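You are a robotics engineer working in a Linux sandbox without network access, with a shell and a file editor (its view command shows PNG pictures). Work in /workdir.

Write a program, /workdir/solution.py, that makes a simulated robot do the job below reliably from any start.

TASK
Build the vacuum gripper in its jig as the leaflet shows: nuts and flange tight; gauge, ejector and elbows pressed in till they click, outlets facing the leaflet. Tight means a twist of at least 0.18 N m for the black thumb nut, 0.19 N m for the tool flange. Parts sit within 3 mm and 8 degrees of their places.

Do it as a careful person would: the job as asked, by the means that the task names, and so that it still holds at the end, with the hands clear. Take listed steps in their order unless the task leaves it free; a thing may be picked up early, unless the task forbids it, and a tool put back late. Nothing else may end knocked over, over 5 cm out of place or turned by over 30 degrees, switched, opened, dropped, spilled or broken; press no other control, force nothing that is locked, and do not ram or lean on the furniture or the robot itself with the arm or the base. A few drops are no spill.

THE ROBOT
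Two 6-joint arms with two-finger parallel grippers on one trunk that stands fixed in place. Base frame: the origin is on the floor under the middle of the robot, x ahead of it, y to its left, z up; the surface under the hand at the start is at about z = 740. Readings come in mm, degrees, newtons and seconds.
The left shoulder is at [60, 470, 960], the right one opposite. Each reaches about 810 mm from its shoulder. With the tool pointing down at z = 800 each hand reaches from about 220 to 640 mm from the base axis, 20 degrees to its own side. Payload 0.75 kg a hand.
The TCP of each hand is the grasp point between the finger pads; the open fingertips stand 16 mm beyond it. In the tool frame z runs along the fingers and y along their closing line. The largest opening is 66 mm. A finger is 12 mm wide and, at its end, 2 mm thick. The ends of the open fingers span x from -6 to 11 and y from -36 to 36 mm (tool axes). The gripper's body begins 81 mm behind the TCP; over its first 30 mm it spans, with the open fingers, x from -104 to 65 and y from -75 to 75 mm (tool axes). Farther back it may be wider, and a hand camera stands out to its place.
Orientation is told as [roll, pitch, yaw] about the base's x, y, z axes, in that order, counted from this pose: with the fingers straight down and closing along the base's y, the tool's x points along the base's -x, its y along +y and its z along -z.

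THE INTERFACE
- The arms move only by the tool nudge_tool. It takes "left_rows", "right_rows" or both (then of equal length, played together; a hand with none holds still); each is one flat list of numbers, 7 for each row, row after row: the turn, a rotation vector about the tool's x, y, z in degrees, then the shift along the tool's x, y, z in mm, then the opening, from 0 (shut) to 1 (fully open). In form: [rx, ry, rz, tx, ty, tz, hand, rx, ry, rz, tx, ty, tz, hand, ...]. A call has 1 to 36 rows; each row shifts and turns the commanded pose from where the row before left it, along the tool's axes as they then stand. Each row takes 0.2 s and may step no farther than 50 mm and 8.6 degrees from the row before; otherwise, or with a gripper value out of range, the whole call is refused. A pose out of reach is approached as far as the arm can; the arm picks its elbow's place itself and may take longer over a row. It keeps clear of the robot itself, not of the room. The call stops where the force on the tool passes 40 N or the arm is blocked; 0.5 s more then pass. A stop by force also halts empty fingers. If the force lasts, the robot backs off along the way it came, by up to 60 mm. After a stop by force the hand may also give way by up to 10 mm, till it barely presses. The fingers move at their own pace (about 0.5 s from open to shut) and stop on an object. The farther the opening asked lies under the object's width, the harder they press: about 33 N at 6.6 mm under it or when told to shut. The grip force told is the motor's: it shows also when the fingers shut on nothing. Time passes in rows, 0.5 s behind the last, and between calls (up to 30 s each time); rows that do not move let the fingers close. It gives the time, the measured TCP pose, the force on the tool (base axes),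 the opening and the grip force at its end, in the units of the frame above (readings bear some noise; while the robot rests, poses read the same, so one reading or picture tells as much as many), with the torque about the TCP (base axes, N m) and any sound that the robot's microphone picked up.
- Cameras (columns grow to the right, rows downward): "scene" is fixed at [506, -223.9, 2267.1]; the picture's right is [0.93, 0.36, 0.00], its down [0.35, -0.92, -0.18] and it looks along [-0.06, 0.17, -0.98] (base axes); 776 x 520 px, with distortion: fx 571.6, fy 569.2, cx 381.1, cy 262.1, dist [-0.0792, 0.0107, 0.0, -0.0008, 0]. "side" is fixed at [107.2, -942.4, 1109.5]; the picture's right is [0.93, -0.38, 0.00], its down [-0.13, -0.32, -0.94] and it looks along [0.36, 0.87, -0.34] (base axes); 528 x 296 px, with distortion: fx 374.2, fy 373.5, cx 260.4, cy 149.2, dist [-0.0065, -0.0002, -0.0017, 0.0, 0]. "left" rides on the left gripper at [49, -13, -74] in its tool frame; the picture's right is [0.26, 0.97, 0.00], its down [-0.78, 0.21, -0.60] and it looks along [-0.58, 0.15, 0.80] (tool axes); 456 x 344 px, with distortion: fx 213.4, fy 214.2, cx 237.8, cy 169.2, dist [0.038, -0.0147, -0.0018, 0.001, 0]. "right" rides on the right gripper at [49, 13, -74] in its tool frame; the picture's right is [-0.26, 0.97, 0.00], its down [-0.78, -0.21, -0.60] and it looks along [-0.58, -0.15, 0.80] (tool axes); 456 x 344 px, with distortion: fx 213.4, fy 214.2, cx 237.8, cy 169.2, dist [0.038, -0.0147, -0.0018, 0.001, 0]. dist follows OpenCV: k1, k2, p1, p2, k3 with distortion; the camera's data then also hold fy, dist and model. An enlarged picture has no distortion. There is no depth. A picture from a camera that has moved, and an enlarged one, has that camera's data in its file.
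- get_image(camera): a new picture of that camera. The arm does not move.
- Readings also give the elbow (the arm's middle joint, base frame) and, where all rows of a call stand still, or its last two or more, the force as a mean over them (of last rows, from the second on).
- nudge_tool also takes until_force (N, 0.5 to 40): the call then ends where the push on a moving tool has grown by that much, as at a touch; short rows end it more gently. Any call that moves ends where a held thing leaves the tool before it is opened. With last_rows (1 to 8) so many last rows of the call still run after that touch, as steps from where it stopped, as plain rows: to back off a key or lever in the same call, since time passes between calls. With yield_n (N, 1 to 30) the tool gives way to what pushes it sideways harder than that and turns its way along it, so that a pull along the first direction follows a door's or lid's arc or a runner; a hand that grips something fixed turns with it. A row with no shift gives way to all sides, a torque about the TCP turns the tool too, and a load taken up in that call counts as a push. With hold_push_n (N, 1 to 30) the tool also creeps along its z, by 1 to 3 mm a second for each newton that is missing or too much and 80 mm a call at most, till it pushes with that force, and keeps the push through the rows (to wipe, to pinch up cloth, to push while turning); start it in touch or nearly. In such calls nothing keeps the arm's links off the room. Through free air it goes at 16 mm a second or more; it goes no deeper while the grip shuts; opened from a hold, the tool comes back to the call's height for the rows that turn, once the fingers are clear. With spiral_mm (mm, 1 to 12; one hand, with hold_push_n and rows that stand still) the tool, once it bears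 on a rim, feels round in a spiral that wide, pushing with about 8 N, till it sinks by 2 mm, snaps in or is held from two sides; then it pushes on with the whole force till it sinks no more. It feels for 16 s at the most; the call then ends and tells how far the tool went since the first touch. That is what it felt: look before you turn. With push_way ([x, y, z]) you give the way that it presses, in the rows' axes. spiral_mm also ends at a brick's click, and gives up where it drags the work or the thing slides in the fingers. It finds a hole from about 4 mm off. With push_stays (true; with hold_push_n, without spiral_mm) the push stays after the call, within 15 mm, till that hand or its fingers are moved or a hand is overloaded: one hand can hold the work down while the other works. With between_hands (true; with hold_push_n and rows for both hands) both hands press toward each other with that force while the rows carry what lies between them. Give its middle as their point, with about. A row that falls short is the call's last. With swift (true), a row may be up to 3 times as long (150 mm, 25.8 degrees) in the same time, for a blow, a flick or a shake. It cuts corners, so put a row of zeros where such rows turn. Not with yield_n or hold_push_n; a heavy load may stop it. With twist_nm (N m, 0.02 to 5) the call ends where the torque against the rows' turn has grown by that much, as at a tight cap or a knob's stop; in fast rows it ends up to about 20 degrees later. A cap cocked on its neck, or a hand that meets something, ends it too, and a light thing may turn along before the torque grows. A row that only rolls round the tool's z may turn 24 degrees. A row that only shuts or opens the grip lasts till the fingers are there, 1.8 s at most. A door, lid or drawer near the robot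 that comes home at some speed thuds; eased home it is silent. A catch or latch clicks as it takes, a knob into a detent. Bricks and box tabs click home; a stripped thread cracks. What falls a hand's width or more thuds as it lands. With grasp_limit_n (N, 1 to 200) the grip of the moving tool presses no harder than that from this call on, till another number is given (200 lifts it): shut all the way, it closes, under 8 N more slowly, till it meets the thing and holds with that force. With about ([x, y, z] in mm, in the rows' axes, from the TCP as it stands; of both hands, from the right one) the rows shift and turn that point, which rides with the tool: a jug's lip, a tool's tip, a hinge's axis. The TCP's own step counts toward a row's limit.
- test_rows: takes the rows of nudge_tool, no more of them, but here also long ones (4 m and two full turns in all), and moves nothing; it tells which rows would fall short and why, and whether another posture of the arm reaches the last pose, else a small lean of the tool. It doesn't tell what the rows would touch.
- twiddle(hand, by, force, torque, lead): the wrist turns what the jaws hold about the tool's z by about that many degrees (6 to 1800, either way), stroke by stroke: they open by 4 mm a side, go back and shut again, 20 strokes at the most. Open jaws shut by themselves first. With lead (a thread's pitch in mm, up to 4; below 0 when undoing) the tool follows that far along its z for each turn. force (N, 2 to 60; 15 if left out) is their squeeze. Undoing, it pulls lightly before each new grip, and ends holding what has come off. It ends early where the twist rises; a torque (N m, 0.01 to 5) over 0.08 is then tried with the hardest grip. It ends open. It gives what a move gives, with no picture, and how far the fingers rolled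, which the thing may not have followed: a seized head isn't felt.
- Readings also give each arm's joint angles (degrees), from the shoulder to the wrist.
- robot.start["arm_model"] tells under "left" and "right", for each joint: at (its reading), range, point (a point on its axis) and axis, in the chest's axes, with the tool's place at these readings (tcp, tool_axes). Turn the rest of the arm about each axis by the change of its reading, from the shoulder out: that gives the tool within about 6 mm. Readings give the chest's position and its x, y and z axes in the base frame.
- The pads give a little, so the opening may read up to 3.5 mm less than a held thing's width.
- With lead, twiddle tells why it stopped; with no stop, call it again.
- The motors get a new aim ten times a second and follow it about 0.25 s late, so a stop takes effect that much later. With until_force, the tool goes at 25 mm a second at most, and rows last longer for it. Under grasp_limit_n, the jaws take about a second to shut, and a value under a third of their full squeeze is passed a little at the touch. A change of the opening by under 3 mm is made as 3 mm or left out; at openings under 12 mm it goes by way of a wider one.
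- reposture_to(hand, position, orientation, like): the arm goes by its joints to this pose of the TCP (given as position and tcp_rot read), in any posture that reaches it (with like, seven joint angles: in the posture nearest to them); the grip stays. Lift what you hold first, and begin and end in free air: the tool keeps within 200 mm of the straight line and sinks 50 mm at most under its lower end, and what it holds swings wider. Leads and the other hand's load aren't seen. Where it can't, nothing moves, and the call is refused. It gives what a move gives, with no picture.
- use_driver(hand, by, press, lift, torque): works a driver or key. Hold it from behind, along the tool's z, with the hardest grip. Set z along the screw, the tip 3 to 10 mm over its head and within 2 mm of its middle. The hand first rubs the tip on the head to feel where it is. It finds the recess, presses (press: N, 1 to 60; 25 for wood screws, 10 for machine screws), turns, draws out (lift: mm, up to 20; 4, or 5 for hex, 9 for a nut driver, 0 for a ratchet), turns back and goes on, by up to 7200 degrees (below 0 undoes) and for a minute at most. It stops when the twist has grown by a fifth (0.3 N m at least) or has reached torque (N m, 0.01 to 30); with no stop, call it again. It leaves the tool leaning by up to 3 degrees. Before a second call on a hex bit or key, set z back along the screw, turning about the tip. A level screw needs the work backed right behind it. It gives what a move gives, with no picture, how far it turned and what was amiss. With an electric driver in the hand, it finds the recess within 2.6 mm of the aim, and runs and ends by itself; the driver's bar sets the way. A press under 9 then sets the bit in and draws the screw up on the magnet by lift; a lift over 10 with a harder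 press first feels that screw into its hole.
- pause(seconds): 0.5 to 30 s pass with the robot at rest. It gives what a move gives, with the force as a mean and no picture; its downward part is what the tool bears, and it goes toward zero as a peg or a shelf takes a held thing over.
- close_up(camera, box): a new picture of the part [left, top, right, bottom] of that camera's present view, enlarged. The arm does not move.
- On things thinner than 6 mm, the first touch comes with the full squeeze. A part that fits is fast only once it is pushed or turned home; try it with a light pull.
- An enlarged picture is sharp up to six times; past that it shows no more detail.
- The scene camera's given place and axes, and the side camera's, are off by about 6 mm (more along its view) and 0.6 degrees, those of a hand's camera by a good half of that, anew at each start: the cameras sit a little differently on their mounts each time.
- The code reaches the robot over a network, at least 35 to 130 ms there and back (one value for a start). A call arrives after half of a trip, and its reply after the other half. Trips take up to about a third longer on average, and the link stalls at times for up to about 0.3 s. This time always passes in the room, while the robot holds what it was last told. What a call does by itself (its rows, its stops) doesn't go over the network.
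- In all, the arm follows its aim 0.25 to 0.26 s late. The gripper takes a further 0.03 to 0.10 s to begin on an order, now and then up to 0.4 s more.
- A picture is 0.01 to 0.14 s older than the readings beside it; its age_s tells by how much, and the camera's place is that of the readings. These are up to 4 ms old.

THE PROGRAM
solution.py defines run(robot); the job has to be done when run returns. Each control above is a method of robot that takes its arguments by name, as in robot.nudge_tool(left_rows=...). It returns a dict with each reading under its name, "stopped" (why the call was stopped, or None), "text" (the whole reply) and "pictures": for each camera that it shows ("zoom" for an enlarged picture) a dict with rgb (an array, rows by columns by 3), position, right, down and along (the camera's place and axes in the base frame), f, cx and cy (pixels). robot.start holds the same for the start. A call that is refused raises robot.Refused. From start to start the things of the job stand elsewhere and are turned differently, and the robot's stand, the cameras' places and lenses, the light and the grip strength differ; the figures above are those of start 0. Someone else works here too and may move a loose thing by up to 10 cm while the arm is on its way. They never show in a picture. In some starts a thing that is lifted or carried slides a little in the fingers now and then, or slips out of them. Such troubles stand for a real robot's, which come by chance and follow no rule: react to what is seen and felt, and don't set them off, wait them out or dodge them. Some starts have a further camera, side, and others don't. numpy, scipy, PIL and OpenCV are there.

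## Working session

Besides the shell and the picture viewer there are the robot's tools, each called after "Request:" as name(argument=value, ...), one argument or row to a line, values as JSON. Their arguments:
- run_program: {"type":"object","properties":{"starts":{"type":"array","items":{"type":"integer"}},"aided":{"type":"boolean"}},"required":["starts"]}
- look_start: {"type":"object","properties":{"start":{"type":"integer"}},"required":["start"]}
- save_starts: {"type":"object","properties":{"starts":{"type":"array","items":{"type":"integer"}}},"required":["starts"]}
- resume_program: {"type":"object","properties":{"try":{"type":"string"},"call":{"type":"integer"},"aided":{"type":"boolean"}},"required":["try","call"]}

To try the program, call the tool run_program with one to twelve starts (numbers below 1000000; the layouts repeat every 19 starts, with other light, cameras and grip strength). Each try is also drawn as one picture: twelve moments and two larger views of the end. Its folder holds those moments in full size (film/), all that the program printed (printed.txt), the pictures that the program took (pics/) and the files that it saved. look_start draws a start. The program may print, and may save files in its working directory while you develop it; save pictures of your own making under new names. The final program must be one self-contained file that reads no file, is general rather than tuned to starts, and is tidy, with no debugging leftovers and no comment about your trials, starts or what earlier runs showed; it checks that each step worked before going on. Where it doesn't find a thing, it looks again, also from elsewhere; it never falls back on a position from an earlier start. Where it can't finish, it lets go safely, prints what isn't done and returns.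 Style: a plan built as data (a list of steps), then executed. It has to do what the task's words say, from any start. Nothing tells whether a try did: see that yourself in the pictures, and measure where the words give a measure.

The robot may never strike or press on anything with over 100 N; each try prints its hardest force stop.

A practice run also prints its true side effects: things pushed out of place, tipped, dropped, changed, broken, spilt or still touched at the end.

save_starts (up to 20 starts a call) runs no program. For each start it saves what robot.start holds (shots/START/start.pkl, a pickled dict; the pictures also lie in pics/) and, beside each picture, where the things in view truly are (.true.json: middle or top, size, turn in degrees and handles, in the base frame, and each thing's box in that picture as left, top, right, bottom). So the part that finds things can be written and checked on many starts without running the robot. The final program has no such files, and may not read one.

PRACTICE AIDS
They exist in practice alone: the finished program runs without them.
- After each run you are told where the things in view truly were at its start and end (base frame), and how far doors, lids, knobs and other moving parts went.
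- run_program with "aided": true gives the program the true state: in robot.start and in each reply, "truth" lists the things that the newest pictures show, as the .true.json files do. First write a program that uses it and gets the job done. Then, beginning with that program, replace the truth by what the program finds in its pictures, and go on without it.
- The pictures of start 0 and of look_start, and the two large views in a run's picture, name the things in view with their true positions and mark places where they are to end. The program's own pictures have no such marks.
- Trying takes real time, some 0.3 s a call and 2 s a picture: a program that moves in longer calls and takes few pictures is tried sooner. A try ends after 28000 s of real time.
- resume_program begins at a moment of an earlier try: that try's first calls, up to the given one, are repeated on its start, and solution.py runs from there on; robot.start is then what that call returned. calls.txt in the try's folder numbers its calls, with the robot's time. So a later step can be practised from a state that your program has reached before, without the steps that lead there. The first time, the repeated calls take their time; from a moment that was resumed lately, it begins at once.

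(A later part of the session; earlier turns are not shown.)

View /tmp/a.png

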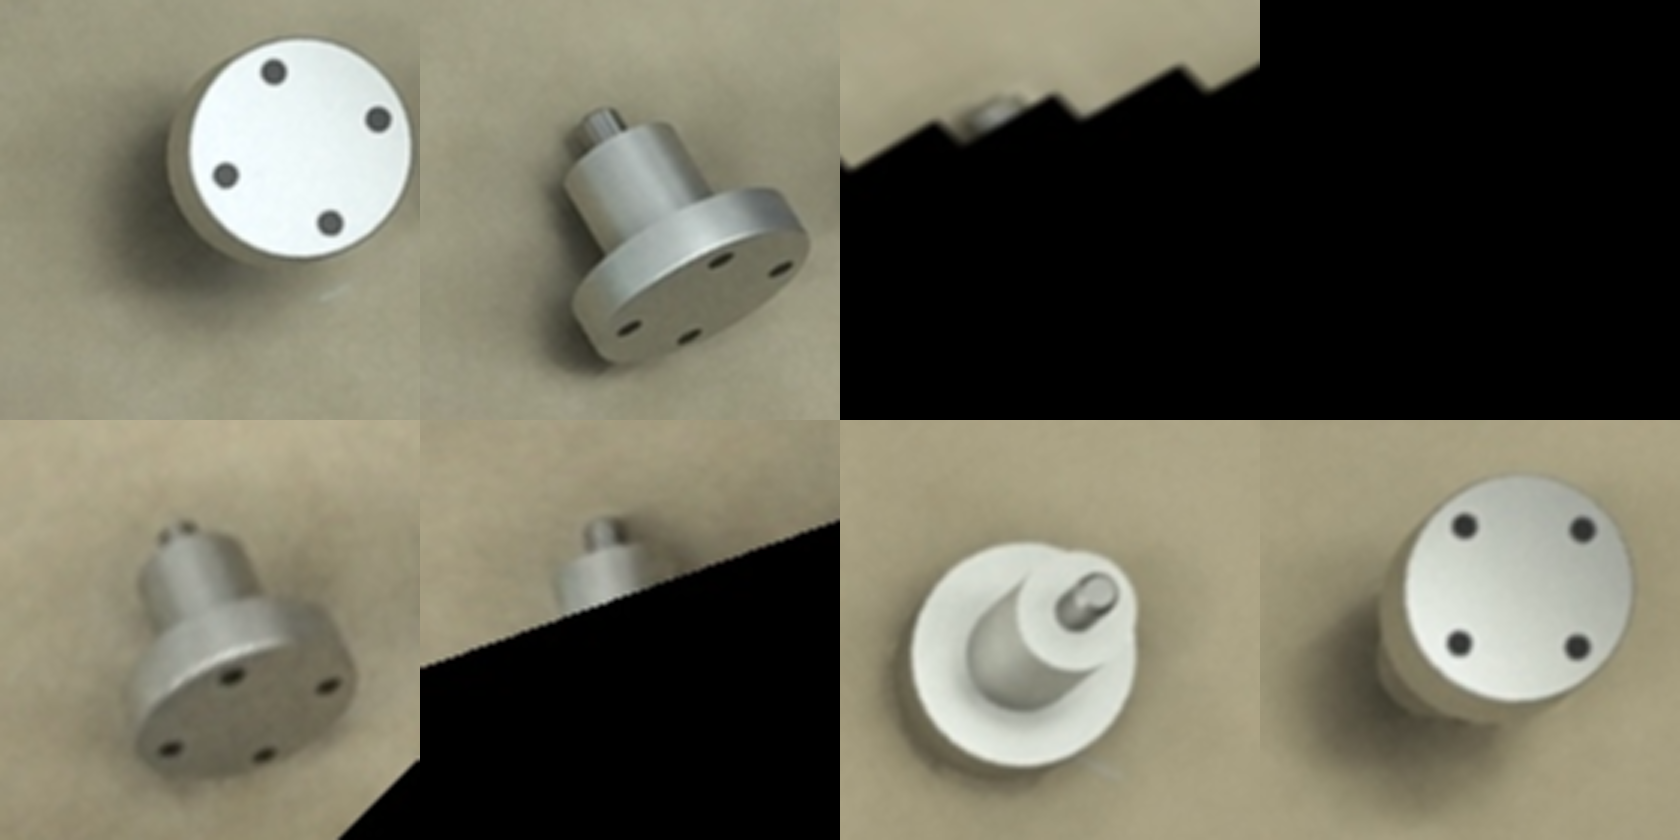

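```bash
cd /workdir; wc -l src/*.py; cat solution.py
```

```text
    88 src/a_frames.py
   184 src/b_shapes.py
   218 src/c_vision.py
   256 src/d_survey.py
   397 src/e_arm.py
   174 src/f_planner.py
   205 src/g_cell.py
    83 src/h_routes.py
   402 src/i_builder.py
    29 src/j_run.py
  2036 total
import sys; sys.path.insert(0,'/workdir/dev')
from rig2 import *

DROPS.update({133:(13,15),138:(11,15,17),191:(11,13,17),136:(11,13,15,17)})

def run(robot): main(robot)
```

```bash
cd /workdir; cat src/a_frames.py src/b_shapes.py
```

```text
"""Builds the vacuum gripper of the leaflet in its jig.

The scene camera maps the bench. Each arm is then calibrated against the jig with its hand
camera, and every part is measured again before it is gripped, in the fingers and in its place.
Lengths are in mm and angles in degrees. The world frame is the base frame raised to the bench top.
"""
import itertools
from dataclasses import dataclass, field
from functools import lru_cache

import cv2
import numpy as np
from scipy.optimize import least_squares
from scipy.spatial import ConvexHull
from scipy.spatial.transform import Rotation

BENCH = np.array([0.0, 0.0, 740.0])
UP = np.array([0.0, 0.0, 1.0])


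class Trouble(Exception):
    """A step did not go as planned and may be tried again."""


# ---------------------------------------------------------------------------- poses

def pose(rotation=np.eye(3), position=(0, 0, 0)):
    T = np.eye(4)
    T[:3, :3], T[:3, 3] = rotation, position
    return T


def shift(x=0.0, y=0.0, z=0.0):
    return pose(position=(x, y, z))


def turn(axis, degrees):
    """The turn about one axis; an array of angles gives a stack of poses."""
    angle = np.radians(degrees)
    i, j = {'x': (1, 2), 'y': (2, 0), 'z': (0, 1)}[axis]
    T = np.tile(np.eye(4), np.shape(angle) + (1, 1))
    T[..., i, i] = T[..., j, j] = np.cos(angle)
    T[..., j, i], T[..., i, j] = np.sin(angle), -np.sin(angle)
    return T


inverse = np.linalg.inv


def carry(T, points):
    return np.asarray(points, float) @ T[:3, :3].T + T[:3, 3]


def from_twist(twist):
    """The pose for a shift and a rotation vector."""
    return pose(cv2.Rodrigues(np.radians(twist[3:]))[0], twist[:3])


def to_twist(T):
    return np.r_[T[:3, 3], Rotation.from_matrix(T[:3, :3]).as_rotvec(degrees=True)]


def between(A, B, share):
    return A @ from_twist(share * to_twist(inverse(A) @ B))


def heading(vector):
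    return np.degrees(np.arctan2(vector[1], vector[0]))


def wrap(degrees, period=360.0):
    return (degrees + period / 2) % period - period / 2


def tilt(T):
    return np.degrees(np.arccos(np.clip(T[2, 2], -1, 1)))


def norm(vectors):
    return np.linalg.norm(vectors, axis=-1)


def unit(vectors):
    return vectors / (norm(vectors)[..., None] + 1e-9)


DOWN = turn('y', 180)

# ---------------------------------------------------------------------------- shapes

BEIGE = (180, 168, 146)
BLACK, DARK, GREY, LIGHT, WHITE = (35, 35, 35), (80, 80, 83), (150, 152, 156), (220, 220, 218), (240, 242, 248)
METAL = (225, 225, 222)
GREEN, BLUE, ORANGE, BRASS = (150, 200, 70), (55, 95, 190), (250, 130, 58), (205, 160, 75)
NAVY, BROWN = (20, 35, 90), (70, 50, 15)


class Solid:
    """A convex body. Its steep faces look darker; those of bare metal mirror the bench."""

    def __init__(self, corners, colour):
        self.corners, self.colour = np.array(corners, float), colour
        self.top, self.side = np.array(colour, float), 0.72 * np.array(BEIGE if colour == METAL else colour)
        hull = ConvexHull(self.corners)
        planes = np.unique(hull.equations.round(5) + 0.0, axis=0)
        self.normals, self.offsets = planes[:, :3], -planes[:, 3]
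        self.edge_ends, self.edge_normals = [], []
        for face, neighbours in enumerate(hull.neighbors):
            for k, other in enumerate(neighbours):
                normals = hull.equations[[face, other], :3]
                if other > face and normals[0] @ normals[1] < 0.9999:
                    self.edge_ends.append(self.corners[np.delete(hull.simplices[face], k)])
                    self.edge_normals.append(normals)

    def moved(self, T):
        return Solid(carry(T, self.corners), self.colour)


def box(xs, ys, zs, colour):
    return Solid(list(itertools.product(xs, ys, zs)), colour)


def drum(diameter, zs, colour, at=(0, 0), top=None, sides=24):
    """An upright cylinder, or a cone if it has another diameter at the top."""
    angles = np.arange(sides) * 2 * np.pi / sides
    ring = np.c_[np.cos(angles), np.sin(angles)] / (1 + np.cos(np.pi / sides))
    ends = zip((diameter, top or diameter), zs)
    return Solid(np.vstack([np.c_[ring * size + at, np.full(sides, z)] for size, z in ends]), colour)


def spot(diameter, z, colour, at=(0, 0)):
    """A hole or a round mark on a level face."""
    return drum(diameter, (z - 0.05, z + 0.05), colour, at)


class Shape:
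    """A rigid group of solids."""

    def __init__(self, *solids):
        self.solids = solids
        self.bodies = [s for s in solids if np.ptp(s.corners, axis=0).min() > 0.2]
        self.centres = np.array([s.corners.mean(0) for s in solids])
        self.radii = np.array([norm(s.corners - c).max() for s, c in zip(solids, self.centres)])
        self.corners = np.vstack([s.corners for s in solids])
        self.middle = (self.corners.min(0) + self.corners.max(0)) / 2
        self.radius = norm(self.corners - self.middle).max()
        self.edge_ends = np.vstack([s.edge_ends for s in solids])
        self.edge_normals = np.vstack([s.edge_normals for s in solids])
        self.edge_sharp = self.edge_normals.prod(1).sum(1) < 0.8
        dots = np.vstack([np.linspace(a, b, int(norm(b - a) / 8) + 2) for a, b in self.edge_ends])
        self.skin = dots[np.unique(np.round(dots / 8), axis=0, return_index=True)[1]]


@dataclass(eq=False)
class Thing:
    kind: str
    shape: Shape
    T: np.ndarray

    @property
    def middle(self):
        return carry(self.T, self.shape.middle)

    def at(self, T):
        return Thing(self.kind, self.shape, T)


NESTS = (135, 45, -45, -135)


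def jig_shape():
    solids = [box((-40, 40), (-200, 200), (0, 8), DARK)]
    solids += [spot(9, 8.6, LIGHT, at) for at in itertools.product((-27, 27), (-186, 186))]
    for y in NESTS:
        solids += [drum(50.2, (8, 13.4), GREY, (0, y)), spot(43, 13.4, DARK, (0, y))]
        profile = ((22.5, 8), (31.5, 8), (31.5, 35), (25.5, 35), (22.5, 32))
        solids += [Solid([(x, y + side * u, z) for x in (-15.6, 15.6) for u, z in profile], GREY) for side in (-1, 1)]
    return Shape(*solids)


def bar_shape():
    solids = [box((-20, 20), (-195, 195), (0, 20), METAL), spot(28, 20, BLUE, (0, 90)), spot(28, 20, ORANGE, (0, -90))]
    solids += [spot(11 if y in NESTS else 10.3, 20.05, BLACK, (0, y)) for y in (*NESTS, 177, 90, 0, -90, -177)]
    return Shape(*solids)


def stem(colour):
    return drum(7, (0, 2), colour, top=9.8), drum(9.8, (2, 12), colour)


def outlet(diameter, xs, z, colour):
    return drum(diameter, xs, colour).moved(shift(z=z) @ turn('y', 90))


SHAPES = {
    'jig': jig_shape(),
    'bar': bar_shape(),
    'holder': Shape(box((-80, 80), (-100, 100), (0, 16), DARK)),
    'leaflet': Shape(Solid([(x, y, z) for y in (-211, 211) for x, z in ((0, 0), (150, 262), (185, 0))], LIGHT)),
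    'plunger': Shape(drum(42, (0, 8), BLACK, top=26), drum(22, (8, 20), BLACK), box((-21.8, 21.8), (-21.8, 21.8), (20.4, 27.5), GREEN),
                     drum(9.8, (27.5, 92), GREY), drum(9.8, (92, 97), GREY, top=4.4)),
    'spring': Shape(drum(20.6, (1, 29.5), BLUE), spot(11.5, 29.5, NAVY)),
    'nut': Shape(drum(16.4, (0, 2), BRASS), drum(27.2, (2, 14), BLACK), spot(16.4, 14, BRASS),
                 spot(10.4, 14.05, BROWN), spot(10.4, 0, BROWN)),
    'flange': Shape(*stem(GREY), drum(26, (12, 40), METAL), drum(49.4, (40, 52), METAL)),
    'gauge': Shape(*stem(BRASS), drum(17, (12, 26), BRASS), drum(39.5, (26.5, 45.7), BLUE), spot(34, 45.7, WHITE)),
    'ejector': Shape(*stem(BRASS), box((-17.8, 17.8), (-9.8, 9.8), (12.2, 39.8), ORANGE), outlet(14, (17.8, 39.8), 28, WHITE)),
    'elbow': Shape(*stem(BRASS), drum(17.8, (12, 35), GREY), drum(17.8, (35, 38), GREY, top=12),
                   outlet(14.8, (0, 22), 29, GREY), outlet(12.4, (22, 25.8), 29, BLUE)),
}


def resting(kind, *angles, axis='x'):
    """The poses of a part that rests on the bench, with its middle over the origin, tipped by these angles."""
    shape, tipped = SHAPES[kind], [turn(axis, angle) for angle in angles]
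    return [shift(*-carry(T, shape.middle)[:2], -carry(T, shape.corners)[:, 2].min()) @ T for T in tipped]


# How many of each part there are, how many turns about its axis leave it alike and how it can rest.
COUNTS = {'plunger': 4, 'spring': 4, 'nut': 4, 'flange': 1, 'gauge': 1, 'ejector': 1, 'elbow': 2, 'bar': 1}
FOLDS = {'plunger': 4, 'spring': 24, 'nut': 24, 'flange': 24, 'gauge': 24, 'ejector': 1, 'elbow': 1, 'bar': 1}
RESTS = {'plunger': resting('plunger', 0, 90, 105), 'spring': resting('spring', 0, 90), 'nut': resting('nut', 0, 90, 180),
         'flange': resting('flange', 0, 62, 180), 'gauge': resting('gauge', 0, 90, 60, 180),
         'ejector': resting('ejector', 90, -90, 180) + resting('ejector', -90, axis='y'),
         'elbow': resting('elbow', 90, -90), 'bar': resting('bar', 0)}
BODY = Thing('robot', Shape(box((-200, 175), (-640, 640), (0, 94), BLACK),
                            *(drum(180, (94, 260), BLACK, (60, y), sides=12) for y in (-470, 470))), np.eye(4))

# Sections of a finger in the hand's frame, from the tip back: z, least x, most x, inner y, outer y.
FINGER = np.array([(15.95, -1.94, 8.1, 0.0, 1.45), (-10.0, -10.9, 13.2, 2.45, 13.2), (-22.0, -15.5, 18.0, 3.4, 19.0),
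                   (-36.0, -26.0, 27.0, 4.5, 25.0), (-70.0, -22.0, 20.0, 7.0, 26.5)])
TIP = np.array([2.8, 0.0, 16.0])


@lru_cache(maxsize=64)
def finger_shape(width, first, last):
    pairs = zip(FINGER[first:last], FINGER[first + 1:])
    return Shape(*(Solid([(x, side * (width / 2 + y), s[0]) for s in pair for x in s[1:3] for y in s[3:]], BLACK)
                   for pair in pairs for side in (-1, 1)))


def fingers(hand, width, first=0, last=4):
    return Thing('fingers', finger_shape(round(width, 1), first, last), hand)


@lru_cache(maxsize=None)
def gripper_balls(width):
    """Balls (x, y, z, radius) in the hand's frame that fill the fingers and, with a margin, the gripper and the wrist."""
    balls, sections = [], FINGER[::-1]
    for z in (15, 11, 6, 0, -7, -15, -24, -35, -48, -60):
        low, high, inner, outer = (np.interp(z, sections[:, 0], sections[:, k]) for k in range(1, 5))
        radius = (outer - inner) / 2
        for x in np.linspace(low + radius, high - radius, 4):
            balls += [(x, side * (width / 2 + inner + radius), z, radius) for side in (-1, 1)]
    balls += [(x, y, -85, 20) for x in (-22, 10) for y in range(-63, 64, 18)]
    balls += [(50, y, -76, 20) for y in (-13, 13)]
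    balls += [(x, 0, z, 30) for x, z in ((-55, -122), (-80, -114), (-98, -105))]
    balls += [(-8, 0, z, 49) for z in (-125, -165, -205)]
    return np.array(balls, float)


def clearance(centres, radii, things, limit=60.0):
    """How far balls stay from the things at least, up to the limit."""
    least = limit
    for thing in things:
        near = norm(centres - thing.middle) - radii < thing.shape.radius + least
        if near.any():
            local = carry(inverse(thing.T), centres[near])
            for solid in thing.shape.bodies:
                least = min(least, ((local @ solid.normals.T - solid.offsets).max(1) - radii[near]).min())
    return least
```

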